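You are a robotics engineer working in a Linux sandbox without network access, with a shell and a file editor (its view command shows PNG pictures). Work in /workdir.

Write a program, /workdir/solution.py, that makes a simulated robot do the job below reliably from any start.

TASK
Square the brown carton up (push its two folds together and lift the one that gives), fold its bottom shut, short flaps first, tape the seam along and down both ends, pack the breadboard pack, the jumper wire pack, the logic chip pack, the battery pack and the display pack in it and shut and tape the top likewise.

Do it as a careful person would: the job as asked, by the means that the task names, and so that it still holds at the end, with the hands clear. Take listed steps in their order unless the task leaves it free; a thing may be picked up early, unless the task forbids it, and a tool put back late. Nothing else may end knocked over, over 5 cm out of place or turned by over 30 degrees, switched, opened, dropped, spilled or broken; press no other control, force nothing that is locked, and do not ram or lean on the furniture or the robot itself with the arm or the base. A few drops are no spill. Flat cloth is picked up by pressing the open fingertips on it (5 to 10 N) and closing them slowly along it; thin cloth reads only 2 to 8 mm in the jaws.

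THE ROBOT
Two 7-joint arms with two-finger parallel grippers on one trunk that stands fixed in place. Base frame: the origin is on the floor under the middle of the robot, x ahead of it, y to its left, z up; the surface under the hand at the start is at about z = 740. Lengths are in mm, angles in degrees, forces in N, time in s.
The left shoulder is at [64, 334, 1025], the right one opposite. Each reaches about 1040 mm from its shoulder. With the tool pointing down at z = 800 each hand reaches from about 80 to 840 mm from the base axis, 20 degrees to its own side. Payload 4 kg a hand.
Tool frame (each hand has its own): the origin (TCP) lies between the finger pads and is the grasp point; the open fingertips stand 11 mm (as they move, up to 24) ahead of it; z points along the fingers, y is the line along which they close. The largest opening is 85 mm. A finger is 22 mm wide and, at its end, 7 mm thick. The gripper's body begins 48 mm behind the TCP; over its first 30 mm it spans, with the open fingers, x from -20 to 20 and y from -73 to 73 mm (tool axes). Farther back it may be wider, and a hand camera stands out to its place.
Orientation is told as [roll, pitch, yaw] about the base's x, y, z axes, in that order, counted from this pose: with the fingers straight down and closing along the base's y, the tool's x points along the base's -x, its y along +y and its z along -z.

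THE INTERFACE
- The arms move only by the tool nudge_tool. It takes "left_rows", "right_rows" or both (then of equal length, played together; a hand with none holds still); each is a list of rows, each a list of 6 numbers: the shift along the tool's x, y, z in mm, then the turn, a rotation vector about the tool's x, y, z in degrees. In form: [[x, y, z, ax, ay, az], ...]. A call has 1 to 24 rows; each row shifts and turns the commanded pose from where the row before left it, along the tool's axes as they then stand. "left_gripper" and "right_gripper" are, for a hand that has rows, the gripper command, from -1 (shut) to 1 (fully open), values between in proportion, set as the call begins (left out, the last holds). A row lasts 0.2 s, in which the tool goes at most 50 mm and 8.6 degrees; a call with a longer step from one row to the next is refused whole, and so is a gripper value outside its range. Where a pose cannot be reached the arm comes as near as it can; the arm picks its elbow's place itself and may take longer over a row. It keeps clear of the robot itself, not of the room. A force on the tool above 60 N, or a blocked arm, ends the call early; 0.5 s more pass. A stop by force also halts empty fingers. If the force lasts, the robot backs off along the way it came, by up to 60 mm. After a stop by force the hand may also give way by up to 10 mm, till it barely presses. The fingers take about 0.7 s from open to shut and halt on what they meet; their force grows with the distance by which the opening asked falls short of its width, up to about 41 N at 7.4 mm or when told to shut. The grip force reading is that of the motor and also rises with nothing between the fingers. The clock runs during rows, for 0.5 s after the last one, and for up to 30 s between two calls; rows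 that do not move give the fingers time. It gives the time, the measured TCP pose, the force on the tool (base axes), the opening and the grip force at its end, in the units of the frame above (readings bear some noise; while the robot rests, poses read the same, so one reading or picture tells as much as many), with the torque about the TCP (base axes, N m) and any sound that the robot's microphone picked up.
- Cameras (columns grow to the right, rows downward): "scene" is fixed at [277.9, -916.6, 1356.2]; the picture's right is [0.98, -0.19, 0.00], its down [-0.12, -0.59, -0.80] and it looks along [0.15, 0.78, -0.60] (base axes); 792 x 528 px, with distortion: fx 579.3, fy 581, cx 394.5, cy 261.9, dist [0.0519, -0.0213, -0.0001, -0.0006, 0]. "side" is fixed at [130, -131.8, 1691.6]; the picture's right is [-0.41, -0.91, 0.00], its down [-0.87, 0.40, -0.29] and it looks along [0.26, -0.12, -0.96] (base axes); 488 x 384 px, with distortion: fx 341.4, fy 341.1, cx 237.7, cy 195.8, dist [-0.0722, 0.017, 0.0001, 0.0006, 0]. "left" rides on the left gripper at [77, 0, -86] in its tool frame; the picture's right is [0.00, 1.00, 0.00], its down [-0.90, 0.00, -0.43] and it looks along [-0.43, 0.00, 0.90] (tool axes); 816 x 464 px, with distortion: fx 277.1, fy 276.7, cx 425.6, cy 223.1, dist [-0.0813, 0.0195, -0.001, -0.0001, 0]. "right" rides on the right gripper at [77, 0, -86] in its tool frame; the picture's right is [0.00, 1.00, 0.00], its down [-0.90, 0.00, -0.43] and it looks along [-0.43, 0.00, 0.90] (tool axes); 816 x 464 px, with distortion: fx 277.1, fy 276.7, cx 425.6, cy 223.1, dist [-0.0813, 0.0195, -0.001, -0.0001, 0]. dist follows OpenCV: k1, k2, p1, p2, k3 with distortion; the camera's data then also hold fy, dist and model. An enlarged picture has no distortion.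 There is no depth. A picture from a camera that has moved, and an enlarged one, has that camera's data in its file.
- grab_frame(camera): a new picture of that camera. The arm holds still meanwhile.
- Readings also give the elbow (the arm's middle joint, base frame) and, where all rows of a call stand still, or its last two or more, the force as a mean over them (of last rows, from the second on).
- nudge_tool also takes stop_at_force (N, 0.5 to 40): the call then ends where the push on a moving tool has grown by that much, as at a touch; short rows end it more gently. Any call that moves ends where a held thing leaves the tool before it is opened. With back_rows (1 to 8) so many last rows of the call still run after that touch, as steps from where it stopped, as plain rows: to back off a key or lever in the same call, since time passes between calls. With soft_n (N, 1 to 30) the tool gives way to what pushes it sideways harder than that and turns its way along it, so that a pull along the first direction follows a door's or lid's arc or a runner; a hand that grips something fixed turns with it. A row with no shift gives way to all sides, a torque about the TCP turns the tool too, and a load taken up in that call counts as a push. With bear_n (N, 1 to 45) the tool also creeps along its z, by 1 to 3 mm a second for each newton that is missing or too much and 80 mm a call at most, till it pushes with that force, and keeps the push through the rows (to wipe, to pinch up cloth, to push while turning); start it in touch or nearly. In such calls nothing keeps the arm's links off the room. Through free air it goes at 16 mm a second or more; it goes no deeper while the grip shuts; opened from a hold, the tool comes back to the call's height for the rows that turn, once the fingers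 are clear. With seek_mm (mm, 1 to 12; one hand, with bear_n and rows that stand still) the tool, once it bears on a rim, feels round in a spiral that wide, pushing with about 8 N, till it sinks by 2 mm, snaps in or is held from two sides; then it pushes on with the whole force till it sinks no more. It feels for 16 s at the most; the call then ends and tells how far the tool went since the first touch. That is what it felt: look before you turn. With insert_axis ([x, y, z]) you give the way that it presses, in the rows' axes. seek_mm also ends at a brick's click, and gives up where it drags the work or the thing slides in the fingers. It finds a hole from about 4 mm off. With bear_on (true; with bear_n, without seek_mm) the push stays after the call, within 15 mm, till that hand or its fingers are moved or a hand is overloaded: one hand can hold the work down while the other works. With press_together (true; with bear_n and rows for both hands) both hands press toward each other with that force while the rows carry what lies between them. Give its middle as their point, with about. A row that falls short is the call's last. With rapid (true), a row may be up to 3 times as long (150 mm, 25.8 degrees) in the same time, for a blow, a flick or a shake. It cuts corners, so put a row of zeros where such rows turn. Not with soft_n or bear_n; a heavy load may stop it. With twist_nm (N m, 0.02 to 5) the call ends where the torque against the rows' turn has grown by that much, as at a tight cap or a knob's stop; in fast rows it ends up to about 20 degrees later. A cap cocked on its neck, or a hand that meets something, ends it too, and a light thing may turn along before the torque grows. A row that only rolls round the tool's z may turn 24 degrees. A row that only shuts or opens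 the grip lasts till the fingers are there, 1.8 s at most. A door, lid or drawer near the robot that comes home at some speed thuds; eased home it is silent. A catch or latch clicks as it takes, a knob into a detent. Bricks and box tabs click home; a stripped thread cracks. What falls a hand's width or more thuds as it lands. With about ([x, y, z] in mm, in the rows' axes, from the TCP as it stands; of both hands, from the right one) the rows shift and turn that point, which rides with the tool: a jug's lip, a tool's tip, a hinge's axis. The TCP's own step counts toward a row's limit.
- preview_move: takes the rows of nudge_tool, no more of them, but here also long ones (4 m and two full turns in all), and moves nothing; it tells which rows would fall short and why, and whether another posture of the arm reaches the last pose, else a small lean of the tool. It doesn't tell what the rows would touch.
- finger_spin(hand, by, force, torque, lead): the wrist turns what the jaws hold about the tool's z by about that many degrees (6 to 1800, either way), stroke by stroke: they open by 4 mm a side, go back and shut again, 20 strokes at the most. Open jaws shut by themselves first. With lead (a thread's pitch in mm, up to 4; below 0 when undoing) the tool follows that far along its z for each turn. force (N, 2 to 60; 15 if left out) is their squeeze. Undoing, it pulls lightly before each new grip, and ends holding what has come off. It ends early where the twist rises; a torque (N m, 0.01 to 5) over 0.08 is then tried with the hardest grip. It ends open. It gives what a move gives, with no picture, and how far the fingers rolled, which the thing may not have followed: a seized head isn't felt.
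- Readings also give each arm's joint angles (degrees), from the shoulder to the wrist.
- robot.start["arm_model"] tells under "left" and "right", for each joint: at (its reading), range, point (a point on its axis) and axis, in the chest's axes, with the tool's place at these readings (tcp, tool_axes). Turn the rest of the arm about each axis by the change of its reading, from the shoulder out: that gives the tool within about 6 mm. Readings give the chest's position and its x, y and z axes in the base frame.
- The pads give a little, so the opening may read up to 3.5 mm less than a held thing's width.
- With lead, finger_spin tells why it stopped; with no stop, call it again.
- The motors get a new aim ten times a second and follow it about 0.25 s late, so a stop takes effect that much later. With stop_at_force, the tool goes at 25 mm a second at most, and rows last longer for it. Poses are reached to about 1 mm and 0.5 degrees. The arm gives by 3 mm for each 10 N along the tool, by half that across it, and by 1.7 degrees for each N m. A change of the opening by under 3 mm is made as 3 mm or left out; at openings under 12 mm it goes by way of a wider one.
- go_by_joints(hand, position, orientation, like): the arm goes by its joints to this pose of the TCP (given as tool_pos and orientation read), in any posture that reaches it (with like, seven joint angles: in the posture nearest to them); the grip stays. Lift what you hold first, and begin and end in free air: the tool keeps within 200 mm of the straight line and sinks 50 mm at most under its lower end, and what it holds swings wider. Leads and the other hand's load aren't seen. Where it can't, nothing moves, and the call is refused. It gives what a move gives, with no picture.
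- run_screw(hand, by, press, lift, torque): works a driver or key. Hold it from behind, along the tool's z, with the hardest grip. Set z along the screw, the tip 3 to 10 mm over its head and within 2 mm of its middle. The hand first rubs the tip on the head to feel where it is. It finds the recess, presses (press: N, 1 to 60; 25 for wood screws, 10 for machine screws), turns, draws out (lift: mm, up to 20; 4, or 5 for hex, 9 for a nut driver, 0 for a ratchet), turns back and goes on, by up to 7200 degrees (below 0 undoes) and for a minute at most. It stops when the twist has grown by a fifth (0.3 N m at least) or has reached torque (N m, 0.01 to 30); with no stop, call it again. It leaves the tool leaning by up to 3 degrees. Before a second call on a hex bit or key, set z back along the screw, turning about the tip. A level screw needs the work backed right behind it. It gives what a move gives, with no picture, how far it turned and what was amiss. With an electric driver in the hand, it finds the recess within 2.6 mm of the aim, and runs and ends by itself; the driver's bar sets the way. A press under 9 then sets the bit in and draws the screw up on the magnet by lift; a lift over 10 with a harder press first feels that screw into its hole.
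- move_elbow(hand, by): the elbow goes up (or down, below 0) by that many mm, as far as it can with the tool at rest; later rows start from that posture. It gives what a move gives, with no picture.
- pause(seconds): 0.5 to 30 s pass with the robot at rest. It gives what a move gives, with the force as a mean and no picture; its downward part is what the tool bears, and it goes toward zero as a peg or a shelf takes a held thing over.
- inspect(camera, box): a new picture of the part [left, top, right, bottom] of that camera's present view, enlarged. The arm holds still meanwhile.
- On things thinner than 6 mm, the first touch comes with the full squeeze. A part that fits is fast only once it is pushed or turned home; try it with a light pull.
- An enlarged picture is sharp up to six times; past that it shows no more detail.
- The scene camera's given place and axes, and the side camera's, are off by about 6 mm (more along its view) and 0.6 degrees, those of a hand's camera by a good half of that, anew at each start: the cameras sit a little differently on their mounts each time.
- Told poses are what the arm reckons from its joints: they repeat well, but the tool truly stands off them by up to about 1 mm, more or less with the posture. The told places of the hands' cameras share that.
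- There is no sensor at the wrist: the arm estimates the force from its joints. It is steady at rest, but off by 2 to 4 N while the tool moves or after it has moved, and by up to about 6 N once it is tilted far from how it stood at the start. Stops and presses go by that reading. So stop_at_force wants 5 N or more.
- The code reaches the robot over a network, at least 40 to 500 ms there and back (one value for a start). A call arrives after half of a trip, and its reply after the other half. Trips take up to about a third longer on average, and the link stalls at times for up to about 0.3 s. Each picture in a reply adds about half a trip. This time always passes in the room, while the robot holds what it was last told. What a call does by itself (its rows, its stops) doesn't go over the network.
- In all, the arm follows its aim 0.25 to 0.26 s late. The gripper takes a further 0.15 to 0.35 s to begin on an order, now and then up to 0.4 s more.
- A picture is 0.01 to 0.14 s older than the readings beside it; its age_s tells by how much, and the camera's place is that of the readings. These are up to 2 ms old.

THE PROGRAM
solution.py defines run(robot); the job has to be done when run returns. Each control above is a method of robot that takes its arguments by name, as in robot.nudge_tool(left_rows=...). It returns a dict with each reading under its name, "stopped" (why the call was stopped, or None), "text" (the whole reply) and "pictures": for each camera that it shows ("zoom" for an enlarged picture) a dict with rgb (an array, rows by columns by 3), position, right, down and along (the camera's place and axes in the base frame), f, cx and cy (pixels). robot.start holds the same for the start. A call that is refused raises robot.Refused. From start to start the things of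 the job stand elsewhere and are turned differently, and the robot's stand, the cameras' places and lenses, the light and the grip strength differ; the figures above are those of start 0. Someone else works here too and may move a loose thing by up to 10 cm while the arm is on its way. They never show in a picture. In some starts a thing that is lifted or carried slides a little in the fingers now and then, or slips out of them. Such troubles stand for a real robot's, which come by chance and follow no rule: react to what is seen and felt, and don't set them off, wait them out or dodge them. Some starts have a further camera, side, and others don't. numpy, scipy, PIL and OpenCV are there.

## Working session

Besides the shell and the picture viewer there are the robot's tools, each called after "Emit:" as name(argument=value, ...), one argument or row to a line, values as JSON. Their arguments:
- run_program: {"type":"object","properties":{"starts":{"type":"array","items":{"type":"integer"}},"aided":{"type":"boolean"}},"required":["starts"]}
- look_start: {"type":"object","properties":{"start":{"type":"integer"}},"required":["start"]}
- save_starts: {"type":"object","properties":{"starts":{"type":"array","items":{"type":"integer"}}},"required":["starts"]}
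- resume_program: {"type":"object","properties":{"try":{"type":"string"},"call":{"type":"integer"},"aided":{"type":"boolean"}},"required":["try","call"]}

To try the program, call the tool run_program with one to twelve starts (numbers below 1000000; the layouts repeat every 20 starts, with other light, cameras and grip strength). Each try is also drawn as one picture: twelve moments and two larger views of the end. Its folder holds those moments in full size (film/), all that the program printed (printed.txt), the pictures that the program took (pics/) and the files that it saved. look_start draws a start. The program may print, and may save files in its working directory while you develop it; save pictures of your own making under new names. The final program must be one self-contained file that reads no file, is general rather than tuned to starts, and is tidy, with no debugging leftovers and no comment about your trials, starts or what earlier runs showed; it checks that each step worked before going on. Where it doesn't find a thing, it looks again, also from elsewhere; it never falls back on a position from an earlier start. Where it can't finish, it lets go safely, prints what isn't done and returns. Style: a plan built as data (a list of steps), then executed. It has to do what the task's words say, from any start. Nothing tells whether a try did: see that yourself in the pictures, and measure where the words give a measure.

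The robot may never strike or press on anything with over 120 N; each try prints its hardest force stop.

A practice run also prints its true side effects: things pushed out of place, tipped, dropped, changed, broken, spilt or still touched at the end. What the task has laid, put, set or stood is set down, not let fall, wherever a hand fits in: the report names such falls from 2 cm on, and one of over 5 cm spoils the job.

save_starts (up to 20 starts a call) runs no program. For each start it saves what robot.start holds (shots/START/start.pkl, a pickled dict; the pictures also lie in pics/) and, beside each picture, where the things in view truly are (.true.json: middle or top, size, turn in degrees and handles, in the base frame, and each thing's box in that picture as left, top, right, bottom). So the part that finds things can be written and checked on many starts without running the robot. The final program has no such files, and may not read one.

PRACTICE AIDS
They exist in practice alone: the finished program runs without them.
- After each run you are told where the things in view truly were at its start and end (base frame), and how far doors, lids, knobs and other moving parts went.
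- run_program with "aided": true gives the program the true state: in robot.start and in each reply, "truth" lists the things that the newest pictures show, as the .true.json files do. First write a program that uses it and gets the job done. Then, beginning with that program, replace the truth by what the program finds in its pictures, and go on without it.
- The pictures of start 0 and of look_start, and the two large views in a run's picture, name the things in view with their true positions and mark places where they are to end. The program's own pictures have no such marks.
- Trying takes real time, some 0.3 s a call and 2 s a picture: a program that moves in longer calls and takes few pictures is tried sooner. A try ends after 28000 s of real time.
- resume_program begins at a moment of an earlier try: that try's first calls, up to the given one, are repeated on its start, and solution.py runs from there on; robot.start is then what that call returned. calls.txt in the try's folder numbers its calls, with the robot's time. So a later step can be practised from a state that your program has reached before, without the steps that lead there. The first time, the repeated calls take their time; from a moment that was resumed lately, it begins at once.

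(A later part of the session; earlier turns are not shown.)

```bash
cd /workdir && diff -r src dev/src_067; wc -l src/*
```

```text
diff -r src/d_job.py dev/src_067/d_job.py
11,13c11,13
<     (2, 22, 0, 0, 6, 0), (4, 25, 0, 0, 6, 0), (7, 22, 0, 0, 6, 0), (12, 16, 0, 0, 6, 0), (20, 10, 0, 0, 7, 0),
<     (30, 6, 0, 0, 11, 0), (45, 2, 8, 4, 17, 0), (60, 2, 15, 10, 19, 0), (75, 2, 22, 15, 19, 0), (90, 2, 28, 24, 19, 0),
<     (100, 1, 30, 42, 19, 5), (110, 1, 30, 47, 19, 9), (120, 1, 30, 47, 20, 9)], float)
---
>     (2, 22, 0, 0, 6, 0), (4, 25, 0, 0, 6, 0), (7, 22, 0, 0, 6, 0), (12, 16, 0, 0, 6, 0), (20, 10, 0, 0, 6, 0),
>     (30, 6, 0, 0, 6, 0), (45, 2, 8, 4, 9, 0), (60, 2, 15, 10, 12, 0), (75, 2, 22, 15, 15, 0), (90, 2, 28, 24, 17, 0),
>     (100, 1, 30, 42, 18, 5), (110, 1, 30, 47, 19, 9), (120, 1, 30, 47, 20, 9)], float)
   318 src/a_base.py
   151 src/b_model.py
   303 src/c_eyes.py
    94 src/c_real.py
    25 src/c_truth.py
   137 src/c_view.py
   852 src/d_job.py
    26 src/e_run.py
    88 src/z_dev.py
  1994 total
```

```bash
cd /workdir && cat src/d_job.py | sed -n 1,330p
```

```text
# ---------------------------------------------------------------- the job

ACROSS = -12.0          # the carton's yaw with a short flap by each hand
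WATCH = -70.0           # the way that the left camera faces while it looks at the carton
ELSEWHERE = np.array([(0, 0), (-60, 60), (50, -50)])     # shifts of a camera that has not found a thing
FREE = TABLE + 260      # above this the hands are clear of everything
CARRY = 110             # how high the gun is carried to the carton and back
TRIES = 5               # for each step
ELBOW_OUT = 35          # the swing from which the left arm can turn the carton over
SQUARING = np.array([   # the walls' angle, the push, the hands' leans, the right tips' depth and their press
    (2, 22, 0, 0, 6, 0), (4, 25, 0, 0, 6, 0), (7, 22, 0, 0, 6, 0), (12, 16, 0, 0, 6, 0), (20, 10, 0, 0, 7, 0),
    (30, 6, 0, 0, 11, 0), (45, 2, 8, 4, 17, 0), (60, 2, 15, 10, 19, 0), (75, 2, 22, 15, 19, 0), (90, 2, 28, 24, 19, 0),
    (100, 1, 30, 42, 19, 5), (110, 1, 30, 47, 19, 9), (120, 1, 30, 47, 20, 9)], float)


def taping_yaw(place):
    """The carton's yaw at which the right arm reaches its far end and the gun's handle passes the shoulder."""
    return -56 - 0.15 * (place[0] - 420) + 0.17 * (place[1] + 240)


def camera_over(place, height, facing=0., lean=15.):
    """The pose that has a hand's camera this high over a place of the table; at a lean of 25 it looks straight down."""
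    axes = attitude(facing, lean, facing + 180)
    return T(np.r_[place[:2], TABLE + height] - axes @ CAMERA_AT, axes)


def stretch(hand, pose):
    """How far the wrist is from the shoulder."""
    return norm(at(pose, [0, 0, -WRIST]) - SHOULDER[hand])


def within_reach(hand, pose, least=370):
    """A pose in free air, shifted level so that the arm is neither stretched nor has its wrist over the shoulder."""
    way = at(pose, [0, 0, -WRIST]) - SHOULDER[hand]
    far = norm(way[:2])
    return T(way * [1, 1, 0] * (np.clip(far, least, np.sqrt(700 ** 2 - way[2] ** 2)) / far - 1)) @ pose


def looking_at(place, facing):
    """A pose of the right hand, within its reach, in which it points at a place of the table."""
    poses = [within_reach('right', camera_over(place, 430, facing, lean)) for lean in range(10, -31, -5)]
    return min(poses, key=lambda pose: abs(at(inv(pose), [*place[:2], TABLE])[0]))


def straightened(flat, share=1.):
    """The frame of the flat carton, turned about its middle toward a yaw at which both arms can square it."""
    yaw = heading(flat[:3, 0])
    return flat @ T([0, -75, 0], Rz(share * (np.clip(yaw, -8, 22) - yaw))) @ T([0, 75, 0])


def handle_lean(gun):
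    """The lean with which the right hand can take a gun that lies like this, without the elbow folding up."""
    return next((lean for lean in range(GUN_LEAN, 0, -4) if stretch('right', gun @ gun_grip(lean + 5)) > 258), 0)


def above(pose, height):
    """A pose of the right hand, raised, and drawn in if the arm would be stretched."""
    return within_reach('right', raised(pose, height), 0)


def over_gun(gun):
    return above(gun @ gun_grip(15), 170)


def between(a, b, share):
    """A pose on the way from a to b, which differ by a shift and a turn about the upright."""
    turn = heading((b[:3, :3] @ a[:3, :3].T)[:, 0])
    return T(a[:3, 3] + share * (b[:3, 3] - a[:3, 3]), Rz(share * turn) @ a[:3, :3])


class Job:
    def __init__(self, robot):
        self.arms = Arms(robot)
        self.eyes = Eyes(self.arms)
        self.front = self.side = None       # the table's front and right edges
        self.place = None                   # where the carton is worked on
        self.carton = self.tray = self.gun = None
        self.rivals = []                    # other models of the carton, until it has been measured again
        self.doubted = np.zeros(3)          # where it stood when it last seemed to have been moved
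        self.gun_home = self.gun_rest = None    # where the gun belongs, and where it lies between uses
        self.grip = None                    # the right hand's pose in the gun's frame, till the gun is laid down
        self.packs = {}                     # where each was last seen
        self.taken_from = None              # the left hand's pose when it took the pack that is being packed
        self.packed = []

    # ------------------------------------------------------------ looking

    def survey(self):
        """Find the table's edges, the tray, the flat carton and the gun, and choose the work place."""
        arms, eyes = self.arms, self.eyes
        for shift in ELSEWHERE:
            arms.fly('right', camera_over(shift + [520, -560], 420))
            arms.fly('left', camera_over(shift + [480, -130], 420))
            self.front, self.side, self.tray, self.carton, self.gun = found = eyes.survey()
            if all(thing is not None for thing in found):
                break
        else:
            raise Trouble('the table, the tray, the carton and the gun were not all found')
        self.place = np.array([np.clip(self.front + 140, 385, 480), min(-235, box(self.tray, TRAY)[..., 1].min() - 135)])

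    def look_at_carton(self):
        """Measure the carton, by its model or by a rival if that fits better, and return its top."""
        arms, eyes = self.arms, self.eyes
        if eyes.just_looked():
            return self.carton.top()
        for shift in np.r_[ELSEWHERE[:1], ELSEWHERE]:
            carton = self.carton
            middle, height = carton.frame[:2, 3] + shift, carton.highest() - TABLE + 250
            if carton.skew < -80:
                hand = 'right'
                arms.go(left=camera_over(middle + [0, 300], 300), lw=OPEN)
                arms.go(right=camera_over(middle, 280), rw=OPEN)
            else:
                hand, ahead, lying = 'left', Rz(WATCH)[:2, 0], carton.frame[2, 0] > 0.9
                if not arms.holding['right']:
                    arms.go(right=camera_over(middle + 300 * ahead, height - 20, WATCH, -10))
                arms.go(left=camera_over(middle - (160 if lying else 25) * ahead, height, WATCH, 40 if lying else 25),
                        lw=OPEN)
            found = eyes.carton(hand, [carton, *self.rivals])
            if found is not None:
                self.carton, self.rivals = found, []
                if norm(found.frame[:2, 3] - carton.frame[:2, 3]) < 45:
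                    return found.top()
        raise Trouble('the carton was not found')

    def expect(self, carton, *others):
        """Measure the carton, which should have become like this model but may have stayed as it was."""
        self.carton, self.rivals = carton, [self.carton, *others]
        self.look_at_carton()
        return self.carton

    def check_unmoved(self):
        """Raise an alarm if the carton seems moved, unless it was found unmoved here after such an alarm."""
        place = self.carton.frame[:3, 3]
        if norm(place - self.doubted) > 4 and self.eyes.carton_has_moved(self.carton):
            self.doubted = place
            raise Trouble('the carton seems to have been moved')

    def look_at_gun(self):
        """Find the gun from where the right hand is, else from elsewhere on either side of the carton."""
        gun = self.eyes.gun()
        if gun is None:
            self.arms.move(right=above(self.arms.aimed['right'], max(self.below_free_air('right'), 0)))
            with suppress(Trouble):
                self.look_at_carton()
        others = np.r_[self.carton.corners(), box(self.tray, TRAY + [0, 0, 50])]
        for place, facing in ((self.gun[:2, 3], 0), (self.place + [0, -250], 55), (self.place + [0, 150], 0),
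                              (self.place + [170, -80], 0)):
            if gun is None:
                self.arms.go(left=self.aside(), right=looking_at(place, facing), rw=OPEN)
                gun = self.eyes.gun(others)
        if gun is None:
            raise Trouble('the tape gun was not found')
        self.gun = gun

    def look_at_pack(self, name):
        """Find a pack from where the left hand is, else from over the tray."""
        pack = self.eyes.pack(name, self.packs[name][:3, 3], 110, self.tray) if name in self.packs else None
        for shift in ELSEWHERE:
            if pack is None:
                self.arms.go(left=camera_over(self.tray[:2, 3] + shift, 370, lean=20), lw=OPEN)
                pack = self.eyes.pack(name, self.tray[:3, 3], 280, self.tray)
        if pack is None:
            raise Trouble('the %s was not found' % name)
        self.packs[name] = pack

    # ------------------------------------------------------------ getting clear

    def aside(self):
        """Where the left hand is out of the right one's way."""
        return camera_over([self.front + 200, 250], 370)

    def below_free_air(self, hand):
        """How far a hand has to rise to be clear of everything, with the gun if it holds that."""
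        pose = self.arms.aimed[hand]
        if hand == 'right' and self.arms.holding[hand]:
            return FREE - 70 - box(pose @ inv(self.grip), GUN_SIZE)[..., 2].min()
        return FREE - pose[2, 3]

    def retreat(self):
        """Draw both hands back and up into free air. A held pack goes back to where it lay; the gun is kept."""
        arms = self.arms
        arms.bearing.clear()
        for hand in HANDS:
            arms.take_stock(hand)
        with suppress(Trouble):
            arms.move(**{h[0] + 'w': max(arms.opening(h) + 6, 30) for h in HANDS if not arms.holding[h]}, wait=3)
        low = [h for h in HANDS if self.below_free_air(h) > 0]
        for rise in (False, True):
            goals = {h: raised(arms.aimed[h], self.below_free_air(h)) if rise else arms.aimed[h] @ T([0, 0, -25]) for h in low}
            with suppress(Trouble):
                if goals:
                    arms.move(**goals, step=25)
        with suppress(Trouble):
            if arms.holding['left']:
                self.set_pack_down(self.taken_from, self.high_over(self.taken_from))

    def let_go(self):
        """Put the gun back where it belongs, and leave the hands clear."""
        with suppress(Trouble):
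            self.put_gun_down(for_good=True)
        self.retreat()

    # ------------------------------------------------------------ squaring

    def make_room(self):
        """Lay the gun further right if it is in the way, and slide the flat carton clear of the tray."""
        left_side = [(v, 136 if abs(v) <= 30 else 106, 0) for v in range(-120, 121, 10)]
        right_side = [(v, -297 if abs(v) <= 70 else -258, 0) for v in range(-120, 121, 10)]

        def swept(flat, side):
            return np.array([at(straightened(flat, share), side) for share in (0, 0.5, 1)])

        for attempt in range(4):
            self.look_at_carton()
            flat = goal = self.carton.ground()
            tight = distance_to(self.tray, TRAY, swept(flat, left_side)) < 10
            while tight and distance_to(self.tray, TRAY, swept(goal, left_side)) < 18:
                goal = T([0, -2, 0]) @ goal
            in_the_way = (distance_to(self.gun, GUN_SIZE, swept(goal, right_side)) < 3 or handle_lean(self.gun) < GUN_LEAN
                          or distance_to(self.gun, GUN_SIZE, np.r_[self.place, TABLE]) < 220)
            if in_the_way and self.gun_rest is None:
                self.move_gun(T([min(self.gun[0, 3], self.front + 200), min(self.gun[1, 3], self.side + 75), self.gun[2, 3]]))
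            elif tight:
                self.slide_flat(flat, goal)
            else:
                return
        raise Trouble('the flat carton did not slide clear of the tray')

    def slide_flat(self, flat, goal):
        """Press the carton down, along its walls' arc if it is a little open, and drag it."""
        arms, skew = self.arms, self.carton.skew
        presses = [tips_at([0, 75 - 150 * cos(angle), 150 * sin(angle) + 4 * CARD - 10], attitude(0), OPEN)
                   for angle in np.arange(2, max(3, 89 + skew), 8)]
        arms.go(left=camera_over(self.carton.frame[:2, 3] + [0, 300], 300))
        arms.go(right=raised(flat @ presses[-1], 45), rw=OPEN)
        self.check_unmoved()
        arms.move(right=[flat @ press for press in presses[::-1]], step=8)
        dev.note('pressed')  #dev
        arms.move(right=T([0, -4, 0]) @ goal @ presses[0], step=6)
        dev.note('slid')  #dev
        arms.move(right=[goal @ press for press in presses] + [raised(goal @ presses[-1], 70)], step=25)
        self.carton = lying_carton(goal, skew)

    def square_carton(self):
        """Push the folds together, lift the right one, and bend the walls well past square so that they stay."""
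        arms = self.arms
        self.look_at_carton()
        if self.carton.skew < -45:
            self.make_room()
        found, start = self.carton.ground(), max(2., 89 + self.carton.skew)
        flat = straightened(found) if start < 30 else found
        slide = np.clip(flat[1, 3] + 260, 75, 140) if start < 30 else 0

        def shift(angle):
            return slide * max((cos(angle) - cos(start)) / 0.8, -1)

        def model(skew):
            return lying_carton(flat @ T([0, shift(89 + skew), 0]), skew)

        def stage(angle, push):
            numbers = [np.interp(angle, SQUARING[:, 0], column) for column in SQUARING.T[1:]]
            return [numbers[0] if push is None else push] + numbers[1:]

        def stop(angle, push=None, frame=flat):
            push, lean = stage(angle, push)[:2]
            corner = [0, 106 - push + shift(angle) + 3 * sin(angle), 1.5 + 2 * FINGER * sin(lean)]
            return frame @ T(corner, Rx(-lean)) @ tips_at([0, FINGER, 0], attitude(90), 44)

        def lift(angle, push=None, frame=flat):
            push, _, lean, low, press = stage(angle, push)
            fold = [0, -105 + shift(angle) - (151 - press) * cos(angle) + push - 1.5 * sin(angle),
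                    8 + (150 - press) * sin(angle - 2 * cos(min(angle, 90))) - 3 * sin(angle)]
            return frame @ T(fold, Rx(-lean)) @ tips_at([0, -FINGER, -low], attitude(-90), 44)

        def both(stages, **options):
            if stages:
                arms.move(left=[stop(*each) for each in stages], right=[lift(*each) for each in stages], **options)

        left, right = stop(start, -7, found), lift(start, -8, found)
        arms.go(left=raised(left, 150), right=raised(right, 150), lw=44, rw=44)
        arms.move(left=raised(left, 25), right=raised(right, 25), step=35)
        self.check_unmoved()
        if arms.move(left=left, right=right, step=6, stop_at_force=12):
            raise Trouble('the fingers did not get down beside the folds')
        dev.note('down')  #dev
        if start < 30:
            both([(start, 5, straightened(found, share)) for share in (0, 0.25, 0.5, 0.75, 1)], step=6)
        dev.note('straight')  #dev
        self.carton, *self.rivals = (model(skew) for skew in (-60, FLAT, -30, 0))
        both([(start,)] + [(angle,) for angle in SQUARING[:, 0] if start < angle <= 30], step=5)
        dev.note('a30')  #dev
        if start < 45:
            both([(45,)], step=8)
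            dev.note('a45')  #dev
            if (arms.give('left') - arms.give('right')) @ flat[:3, 1] > 22:
                both([(30, 3), (12, 3), (start, 3), (start, -7)], step=8)
                self.carton, *self.rivals = model(FLAT), model(-60)
                raise Trouble('the flat carton has not opened')
        both([(angle,) for angle in SQUARING[:, 0] if max(start, 45) < angle <= 100], step=12, turn=6)
        dev.note('a100')  #dev
        out = arms.aimed['left'] @ T([18, 0, -15])
        arms.move(left=out, right=lift(110), step=6)
        dev.note('a110')  #dev
        arms.keep_pressing('right')
        arms.move(left=[T(flat[:3, :3] @ [0, 60, 50]) @ out, T(flat[:3, :3] @ [0, 190, 130]) @ out], step=25)
        dev.note('alone')  #dev
        arms.move(right=[lift(120), lift(130)], step=8)
        dev.note('a130')  #dev
        arms.move(right=raised(lift(138), -14), step=4, stop_at_force=8)
        dev.note('a135')  #dev
        arms.pause(7)
        arms.move(right=[raised(lift(angle, 0), 2) for angle in (125, 115, 105, 95)]
                  + [lift(90, -15), raised(lift(90, -30), 60)], step=15)
        dev.note('released')  #dev
        if self.expect(*(lying_carton(flat @ T([0, shift(90), 0]), skew) for skew in (0, -30, -60))).skew < -8:
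            raise Trouble('the carton has not stayed square')

    # ------------------------------------------------------------ turning the carton

    def stand_carton(self, upright, *how):
        """Turn the carton a quarter over, so that its flaps are on top (upright) or at the side."""
        for attempt in range(2):
            self.look_at_carton()
            if (self.carton.frame[2, 2] > 0.9) == upright:
                return
            if attempt == 0:
                self.tumble(*how)
        raise Trouble('the carton has not turned over')
```

```bash
cd /workdir && ls -d */ | head -30; ls -d tries/* 2>/dev/null | tail -20; cat src/z_dev.py | head -90
```

```text
dev/
pics/
runs/
shots/
src/
start0/
view/
import pickle, copy, traceback
np.set_printoptions(precision=1, suppress=True, linewidth=170)
def f1(v): return '('+','.join('%.1f'%x for x in v)+')'
class Dev:
    dry=False
    def __init__(s): s.n=0; s.truth={}; s.fresh=set(); s.static={}; s.kept=[]; s.end='bottom'; s.zooms=True; s.lastq={}; s.first=0; s.last=99; s.k=0; s.pics=0
    def log(s,*a):
        with open('log.txt','a') as f: f.write(' '.join(str(x) for x in a)+'\n')
    def eat(s,r):
        s.fresh=set()
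        for t in r.get('truth',[]) or []: s.truth[t['name']]=t; s.fresh.add(t['name'])
    def called(s,arms,name,r):
        s.n+=1; s.eat(r)
        if name=='grab_frame':
            s.pics+=1; s.lastpic=list(r['pictures'])[0]
            if s.lastpic!='scene': s.handnow={k:v for k,v in r.items() if k not in('pictures','truth','arm_model','text')}; s.handtruth={n:s.truth[n] for n in s.fresh}; s.handpic=(s.n,s.lastpic)
        if name in('nudge_tool','go_by_joints') and not s.dry:
            for h in HANDS:
                q=np.array(r[h+'_joint angles']); print(s.n,h[0],*q.round().astype(int),file=open('joints.txt','a')); m=min((np.array([175,126,175,145,175,117,175])-abs(q)).min(),q[3]-2)
                if (m<4 or q[5]<0) and norm(q-s.lastq.get(h,0))>40: s.log('  J#%d'%s.n,h,q.round().astype(int)); s.lastq[h]=q
        for l in r['text'].split('\n'):
            k=l.split(':')[0]
            if l and not any(k.endswith(x) for x in ('tool_pos','orientation','wrist_force','moment','opening','gripper_force','joint angles','elbow','chest position','chest axes','mean force','stops so far',"tool's z of")) and k!='t' and name in('nudge_tool','go_by_joints','pause'):
                s.log('  TXT#%d'%s.n,l[:200].replace("the force on the tool changed by as much as was asked; the commanded pose now lies on the row's line, as far along as the tool got",'touch'))
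    def cs(s):
        o=[]
        for n in sorted(s.fresh):
            t=s.truth[n]
            if n=='brown carton': o.append('C(%d,%d,%d)y%d t%d'%(*t['centre'],t['yaw'],t['tilt']))
            elif n.startswith('brown carton') and 'now' in t:
                k=''.join(w[0] for w in n.split()[2:])
                if k in('bw','rw') or (k=='lw' and abs(t['now']-90)<1.5): continue
                if abs(t['now'])>=1.5 and abs(t['now']-90)>=1: o.append(k+'=%d'%round(t['now']))
        return ' '.join(o)
    def note(s,tag,*extra):
        if s.dry: return
        a=s.job.arms; R=s.job.carton.frame[:3,:3].T if s.job.carton is not None and s.job.carton.frame[2,2]>.9 else np.eye(3)
        o='%s #%d t%.0f'%(tag,s.n,a.now['t'])
        for h in HANDS: o+=' |%s d%s F%s w%.0f'%(h[0],f1(R@a.give(h)),'('+','.join('%.0f'%x for x in R@a.force(h))+')',a.opening(h))
        if a.holding['right']: o+=' M%.2f'%(R@a.now['right_moment'])[0]+' R'+f1(at(inv(s.job.carton.top())@a.pose('right')@inv(s.job.grip),ROLLER_AT))
        s.log(o,'|',s.cs(),*extra)
    def zoom(s,top,size=480,c='scene'):
        if s.dry or not s.zooms: return
        a=s.job.arms; pic=s.job.eyes.scene; z=norm(top[:3,3]-pic.pose[:3,3]); u,v=pic.pixels(top[:3,3])[0]; w=size/z*pic.lens[0,0]/2
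        W,H=pic.size; hh=w*H/W
        u=np.clip(u,min(w,W/2),max(W-w,W/2)); v=np.clip(v,min(hh,H/2),max(H-hh,H/2))
        a.call('inspect',camera=c,box=[int(max(0,u-w)),int(max(0,v-hh)),int(min(W,u+w)),int(min(H,v+hh))])
    def seen(s,kind,x):
        T_=s.handtruth; o=''
        if kind=='carton':
            guesses,fits,best=x; c=fits[best][0]; x=([tuple(g) for g in guesses],[(tuple(f[0]),*f[1:]) for f in fits],best)
            o='%d of %s'%(best,' '.join('%.2f/%.2f'%f[1:] for f in fits))+' at %s yaw %.1f moved %s skew %.1f flaps %s'%(f1(c.frame[:2,3]),heading(c.frame[:3,1])-90 if abs(c.frame[2,1])<.5 else heading(c.frame[:3,0]),f1((c.frame-guesses[0].frame)[:2,3]),c.skew,c.flaps.round())
            W=[T_.get(n) for n in('brown carton','brown carton back wall','brown carton left wall','brown carton right wall')]
            for a,b in (W[:2],W[2:]):
                if a and b: o+=' err %s'%f1(c.frame[:3,3]-np.add(a['centre'],b['centre'])/2); break
        elif kind=='gun':
            t=T_.get('red tape gun'); o='None' if x is None else f1(x[:2,3])+' %.0f'%heading(x[:3,0])+' up'+f1(x[2,:3]*10)+(' err %s %.1f'%(f1(x[:3,3]-t['centre']),heading(x[:3,0])-t['yaw']) if t else '')
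        elif kind=='grip': o='None' if x[1] is None else f1(at(gun_grip(32)@inv(x[1]),ROLLER_AT)-ROLLER_AT)+' lean %.1f'%norm(lean_and_facing(x[1])[0])
        elif kind=='pack':
            t=T_.get(x[0]); f=x[2]; o=x[0][:5]+(' None' if f is None else ' %s off %s'%(f1(f[:3,3]),f1(f[:3,3]-x[1]))+(' err %s %.1f'%(f1(f[:3,3]-t['centre']),wrap(heading(f[:3,0])-t['yaw']-90,180)) if t else ''))+' %s'%np.round(dev_rim[1:],2).tolist()
        elif kind=='tape': o='%d %.2f %s'%(x[1],x[2],np.round(dev_rim[1],2).tolist())
        elif kind=='moved':
            if x<40: return
            o=x
        else: o=np.round(np.hstack([np.nan if v is None else v for v in x]),2).tolist()
        s.log('  %s #%d'%(kind,s.n),o)
        s.kept.append(dict(kind=kind,x=x,pic=s.handpic,now=s.handnow,truth=T_,mounts=dict(s.job.eyes.mounts),k=s.k)); pickle.dump(s.kept,open('seen.pkl','wb'))
    def save(s,k):
        j=s.job; d={a:b for a,b in j.__dict__.items() if a not in('arms','eyes','carton')}
        st=dict(job=d,carton=j.carton and tuple(j.carton),holding=j.arms.holding,end=s.end,n=s.n,k=k,eyes={a:b for a,b in j.eyes.__dict__.items() if a in('mounts','fitted')})
        pickle.dump(st,open('state_%d.pkl'%k,'wb'))
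    def load(s,blob):
        import base64,zlib; st=pickle.loads(zlib.decompress(base64.b64decode(blob))); j=s.job; j.__dict__.update(st['job']); j.arms.holding=st['holding']; s.end=st['end']; s.n=st['n']; j.eyes.__dict__.update(st['eyes'])
        if st['carton']: j.carton=Carton(*st['carton'])
        j.eyes.scene=View(j.arms.picture('scene')); s.first=st['k']
    def begin(s,job):
        s.job=job; s.dry=type(job.arms.robot).__name__=='Dry'; s.eat(job.arms.now); setup(job)
    def step(s,k,what):
        if s.first<=k<=s.last:
            s.k=k
            if not s.dry: s.save(k)
            s.log('== %d %s (after call %d, t%.0f)'%(k,what,s.n,s.job.arms.now['t'])); return True
    def trouble(s,e):
        s.log('TROUBLE',e,[f.name+':%d'%f.lineno for f in traceback.extract_tb(e.__traceback__)][1:]); s.note('trouble',s.job.arms.now['left_joint angles'],s.job.arms.now['right_joint angles'])
        if s.dry: raise SystemExit
        s.job.arms.picture('scene')
dev=Dev()
def setup(job): pass
```

```bash
cd /workdir && cat src/a_base.py
```

```text
"""Square a flat carton, tape its bottom shut, pack five packs in it and tape its top shut.

Lengths are in mm, angles in degrees, forces in N. Poses are 4x4 matrices in the base frame.
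"""
import re
from collections import namedtuple
from contextlib import suppress

import cv2
import numpy as np
from scipy.optimize import least_squares, minimize
from scipy.spatial.transform import Rotation

TABLE = 740.0
HANDS = ('left', 'right')
SIDE = {'left': 1, 'right': -1}
SHOULDER = {'left': np.array([64., 334., 1025.]), 'right': np.array([64., -334., 1025.])}
UPPER_ARM, FOREARM = 421.0, 314.5
WRIST = 310.0       # from the grasp point back to the wrist
FINGER = 11.0       # half the width of a finger
OPEN = 85.0
CAMERA_AT = np.array([77., 0., -86.])
HAND = np.array([(x, side * y, z) for x, y, z in ((105, 20, -100), (85, 50, -150), (20, 75, -65), (-20, 75, -65), (-56, 20, -100))
                 for side in (-1, 1)])      # the outline of a hand with its camera


class Trouble(Exception):
    """A step did not go as it should."""


class OutOfReach(Trouble):
    """An arm fell short of a pose."""


class Dropped(Trouble):
    """A held thing has left the fingers."""


# ---------------------------------------------------------------- geometry

inv = np.linalg.inv
norm = np.linalg.norm
UP = np.array([0, 0, 1.])
DOWN = np.diag([-1., 1., -1.])


def cos(a):
    return np.cos(np.radians(a))


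def sin(a):
    return np.sin(np.radians(a))


def wrap(a, period=360):
    return (a + period / 2) % period - period / 2


def heading(v):
    return float(np.degrees(np.arctan2(v[1], v[0])))


def Rx(a):
    return np.array([[1, 0, 0], [0, cos(a), -sin(a)], [0, sin(a), cos(a)]])


def Ry(a):
    return np.array([[cos(a), 0, sin(a)], [0, 1, 0], [-sin(a), 0, cos(a)]])


def Rz(a):
    return np.array([[cos(a), -sin(a), 0], [sin(a), cos(a), 0], [0, 0, 1]])


def T(position=(0, 0, 0), rotation=None):
    pose = np.eye(4)
    pose[:3, 3] = position
    if rotation is not None:
        pose[:3, :3] = rotation
    return pose


def at(frame, points):
    """Points given in a frame, in that frame's parent."""
    return np.asarray(points, float) @ frame[:3, :3].T + frame[:3, 3]


def raised(pose, height):
    return T([0, 0, height]) @ pose


def step_between(a, b):
    """The shift and the turn from pose a to pose b, in a's axes."""
    d = inv(a) @ b
    return np.r_[d[:3, 3], Rotation.from_matrix(d[:3, :3]).as_rotvec(degrees=True)]


def swing(lean, toward):
    return Rz(toward) @ Ry(lean) @ Rz(-toward)


def attitude(facing, lean=0., toward=0.):
    """Tool axes with the camera on the side `facing` and the wrist leaning toward `toward`."""
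    return swing(lean, toward) @ Rz(facing + 180) @ DOWN


def lean_and_facing(pose):
    """The inverse of attitude(), with the lean as a vector."""
    up = -pose[:3, 2]
    lean, toward = np.degrees(np.arccos(np.clip(up[2], -1, 1))), heading(up)
    return lean * np.array([cos(toward), sin(toward)]), heading(swing(lean, toward).T @ pose[:3, 0])


def tip_ahead(opening):
    """How far the fingertips stand ahead of the grasp point."""
    return 11 + 57.15 * (np.sqrt(1 - (opening / 114.3 - 0.087) ** 2) - 0.754)


def tips_at(point, axes, opening):
    """The pose that has the middle of the fingertips at a point."""
    return T(np.asarray(point, float) - axes[:, 2] * tip_ahead(opening), axes)


def touching(point, normal, axes, opening):
    """The pose whose foremost fingertip edge lies at a point of a surface with this normal."""
    normal = np.asarray(normal, float)
    shift = sum(axes[:, i] * half * np.tanh(6 * axes[:, i] @ normal)
                for i, half in ((0, FINGER), (1, opening / 2 + 7)))
    return tips_at(np.asarray(point, float) + shift, axes, opening)


def posture(hand, pose, swing=0.):
    """The joint angles for a pose: elbow up and wrist bent forward, or elbow swung out and forearm least twisted."""
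    side, reach = SIDE[hand], at(pose, [0, 0, -WRIST]) - SHOULDER[hand]
    bend = np.degrees(np.arccos(np.clip((reach @ reach - UPPER_ARM ** 2 - FOREARM ** 2) / (2 * UPPER_ARM * FOREARM), -1, 1)))
    pitch = heading([reach[2], norm(reach[:2])]) - heading([UPPER_ARM + FOREARM * cos(bend), FOREARM * sin(bend)])
    upper = Rotation.from_rotvec(-side * swing * reach / norm(reach), degrees=True).as_matrix() @ Rz(heading(reach)) @ Ry(pitch)
    shoulder = Rotation.from_matrix(upper).as_euler('ZYZ', degrees=True) if swing else [heading(reach), pitch, 0]
    wrist = Rotation.from_matrix((upper @ Ry(bend)).T @ pose[:3, :3] @ Rz(180)).as_euler('ZYZ', degrees=True)
    if swing and abs(wrist[0]) > 90:
        wrist = wrap(wrist * [1, -1, 1] + [180, 0, 180])
    return np.r_[shoulder, bend, wrist] * [-side, 1, side, 1, side, 1, side]


# ---------------------------------------------------------------- the arms

class Arms:
    """Moves the hands through lists of poses and keeps the newest readings."""

    def __init__(self, robot):
        self.robot = robot
        self.now = robot.start
        self.aimed = {}                         # the commanded poses
        self.facing = {}                        # their facing, counted on past a full turn
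        self.bearing = {}                       # poses with which a hand keeps pressing
        self.holding = {h: 0 for h in HANDS}    # the width of what a hand holds
        self.sounds = []
        for hand in HANDS:
            self.take_stock(hand)

    def call(self, name, **args):
        try:
            reply = getattr(self.robot, name)(**args)
        except self.robot.Refused as refusal:
            raise Trouble('%s was refused: %s' % (name, refusal))
        if 'left_tool_pos' in reply:
            self.now = reply
        self.sounds += re.findall(r'heard: (.*)', reply['text'])
        dev.called(self, name, reply)  #dev
        return reply

    def pose(self, hand):
        turn = Rotation.from_euler('xyz', self.now[hand + '_orientation'], degrees=True)
        return T(self.now[hand + '_tool_pos'], turn.as_matrix() @ DOWN)

    def force(self, hand): #dev
        return np.array(self.now[hand + '_wrist_force'], float) #dev
 #dev
    def opening(self, hand):
        return self.now[hand + '_opening']

    def give(self, hand):
        """How far the hand is pushed off its commanded place."""
        return self.pose(hand)[:3, 3] - self.aimed[hand][:3, 3]

    def is_near(self, hand, pose, shift=20, turn=5):
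        step = step_between(self.aimed[hand], pose)
        return norm(step[:3]) < shift and norm(step[3:]) < turn

    def outward(self, hand, pose):
        return heading(pose[:3, 3] - SHOULDER[hand])

    def take_stock(self, hand):
        """Read the pose, and from the last joint how far the wrist is wound."""
        self.aimed[hand] = pose = self.pose(hand)
        wound = self.outward(hand, pose) - SIDE[hand] * self.now[hand + '_joint angles'][6]
        self.facing[hand] = wound + wrap(lean_and_facing(pose)[1] - wound)

    def knots(self, hand, poses):
        """Position, lean and facing of each pose, rolling the way that the wrist can."""
        knots, last = [], self.facing[hand]
        for pose in poses:
            lean, facing = lean_and_facing(pose)
            middle = last if abs(wrap(facing - last)) < 30 else self.outward(hand, pose)
            last = middle + wrap(facing - middle)
            knots.append(np.r_[pose[:3, 3], lean, last])
        return knots

    @staticmethod
    def pose_of(knot):
        return T(knot[:3], attitude(knot[5], norm(knot[3:5]), heading(knot[3:5])))

    def level_way(self, hand, goal):
        """Poses on the way to a goal that differs from the hand's pose by a shift and a turn about the upright."""
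        first, last = self.knots(hand, [self.aimed[hand], goal])
        count = int(abs(last[5] - first[5]) / 23) + 1
        return [T(knot[:3], Rz(knot[5] - last[5]) @ goal[:3, :3]) for knot in np.linspace(first, last, count + 1)[1:]]

    def divide(self, goals, step, turn):
        """Cut the hands' ways into rows of equal number."""
        count = max(len(poses) for poses in goals.values())
        knots = {h: self.knots(h, [self.aimed[h]] + p + p[-1:] * (count - len(p))) for h, p in goals.items()}
        ways = {h: k[:1] for h, k in knots.items()}
        for i in range(count):
            rows = 1
            while True:
                parts = {h: np.linspace(k[i], k[i + 1], rows + 1) for h, k in knots.items()}
                need = max(max(norm(p[1, :3] - p[0, :3]) / step, abs(p[1, 5] - p[0, 5]) / 20,
                               max(norm(step_between(self.pose_of(a), self.pose_of(b))[3:])
                                   for a, b in zip(p, p[1:])) / turn) for p in parts.values())
                if need <= 1.001:
                    break
                rows = max(rows + 1, int(rows * need))
            for hand, part in parts.items():
                ways[hand] += list(part[1:])
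        return ways

    def move(self, left=None, right=None, lw=None, rw=None, step=45., turn=8., wait=0, **options):
        """Go through poses with either hand or both; lw and rw are openings, set at the outset.

        Returns True if a touch that was asked for ended the move.
        """
        goals, openings = {}, {'left': lw, 'right': rw}
        for hand, poses in (('left', left), ('right', right)):
            if poses is not None:
                self.bearing.pop(hand, None)
                goals[hand] = list(poses) if isinstance(poses, list) else [poses]
            elif hand in self.bearing or openings[hand] is not None:
                goals[hand] = [self.bearing.get(hand, self.aimed[hand])]
        ways = {h: way + way[-1:] * wait for h, way in self.divide(goals, step, turn).items()}
        grips = {h + '_gripper': float(np.clip(w / 42.5 - 1, -1, 1)) for h, w in openings.items() if w is not None}
        done, total = 0, len(next(iter(ways.values()))) - 1
        while done < total:
            end = min(total, done + 24)
            rows = {}
            for hand, way in ways.items():
                poses = [self.pose_of(knot) for knot in way[done:end + 1]]
                rows[hand + '_rows'] = [step_between(a, b).tolist() for a, b in zip(poses, poses[1:])]
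                self.aimed[hand], self.facing[hand] = poses[-1], way[end][5]
            reply = self.call('nudge_tool', **rows, **grips, **options)
            short = 'out of reach' in reply['text']
            if reply['stopped'] or short:
                for hand in HANDS if reply['stopped'] else ways:
                    self.take_stock(hand)
            self.check_holds()
            if short:
                raise OutOfReach('a pose was out of reach')
            if reply['stopped'] and 'left the tool' in reply['text']:
                row = min(total, done + int(re.search(r'stopped in row (\d+)', reply['text']).group(1)))
                rest = {h: [self.pose_of(k) for k in way[row:]] for h, way in ways.items() if h not in self.bearing}
                return self.move(**rest, lw=lw, rw=rw, step=max(step, 20.), turn=8.3, **options)
            if reply['stopped'] and 'as was asked' in reply['text']:
                return True
            if reply['stopped']:
                raise Trouble('the arm was stopped: %s' % reply['stopped'])
            done, grips = end, {}
        return False

    def move_one(self, hand, poses=None, opening=None, **options):
        return self.move(**{hand: poses, hand[0] + 'w': opening}, **options)

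    def check_holds(self):
        for hand, width in self.holding.items():
            if width and self.opening(hand) < width / 2:
                self.holding[hand] = 0
                raise Dropped('the %s hand lost what it held' % hand)

    def keep_pressing(self, hand):
        self.bearing[hand] = self.aimed[hand]

    def fly(self, hand, pose, swing=0.):
        """Go to a pose by the joints, with the elbow swung out by this angle."""
        angles = Rotation.from_matrix(pose[:3, :3] @ DOWN).as_euler('xyz', degrees=True)
        self.call('go_by_joints', hand=hand, position=pose[:3, 3].tolist(), orientation=angles.tolist(),
                  like=posture(hand, pose, swing).tolist())
        self.take_stock(hand)
        self.check_holds()

    def go(self, **goals):
        """Move through free air; an arm that has got twisted rises first and then goes by the joints."""
        for hand in HANDS:
            joints, goal = self.now[hand + '_joint angles'], goals.get(hand)
            twisted = abs(joints[0]) > 130 or joints[1] < 3 or abs(joints[2]) > 60 or abs(joints[4]) > 120 or joints[5] < 0
            if goal is not None and twisted:
                rise = goal[2, 3] - self.aimed[hand][2, 3]
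                if rise > 20:
                    with suppress(OutOfReach):
                        self.move_one(hand, raised(self.aimed[hand], rise))
                self.fly(hand, goal)
        self.move(**goals)

    def pause(self, seconds):
        self.call('pause', seconds=seconds)

    def picture(self, camera):
        return self.call('grab_frame', camera=camera)['pictures'][camera]
```

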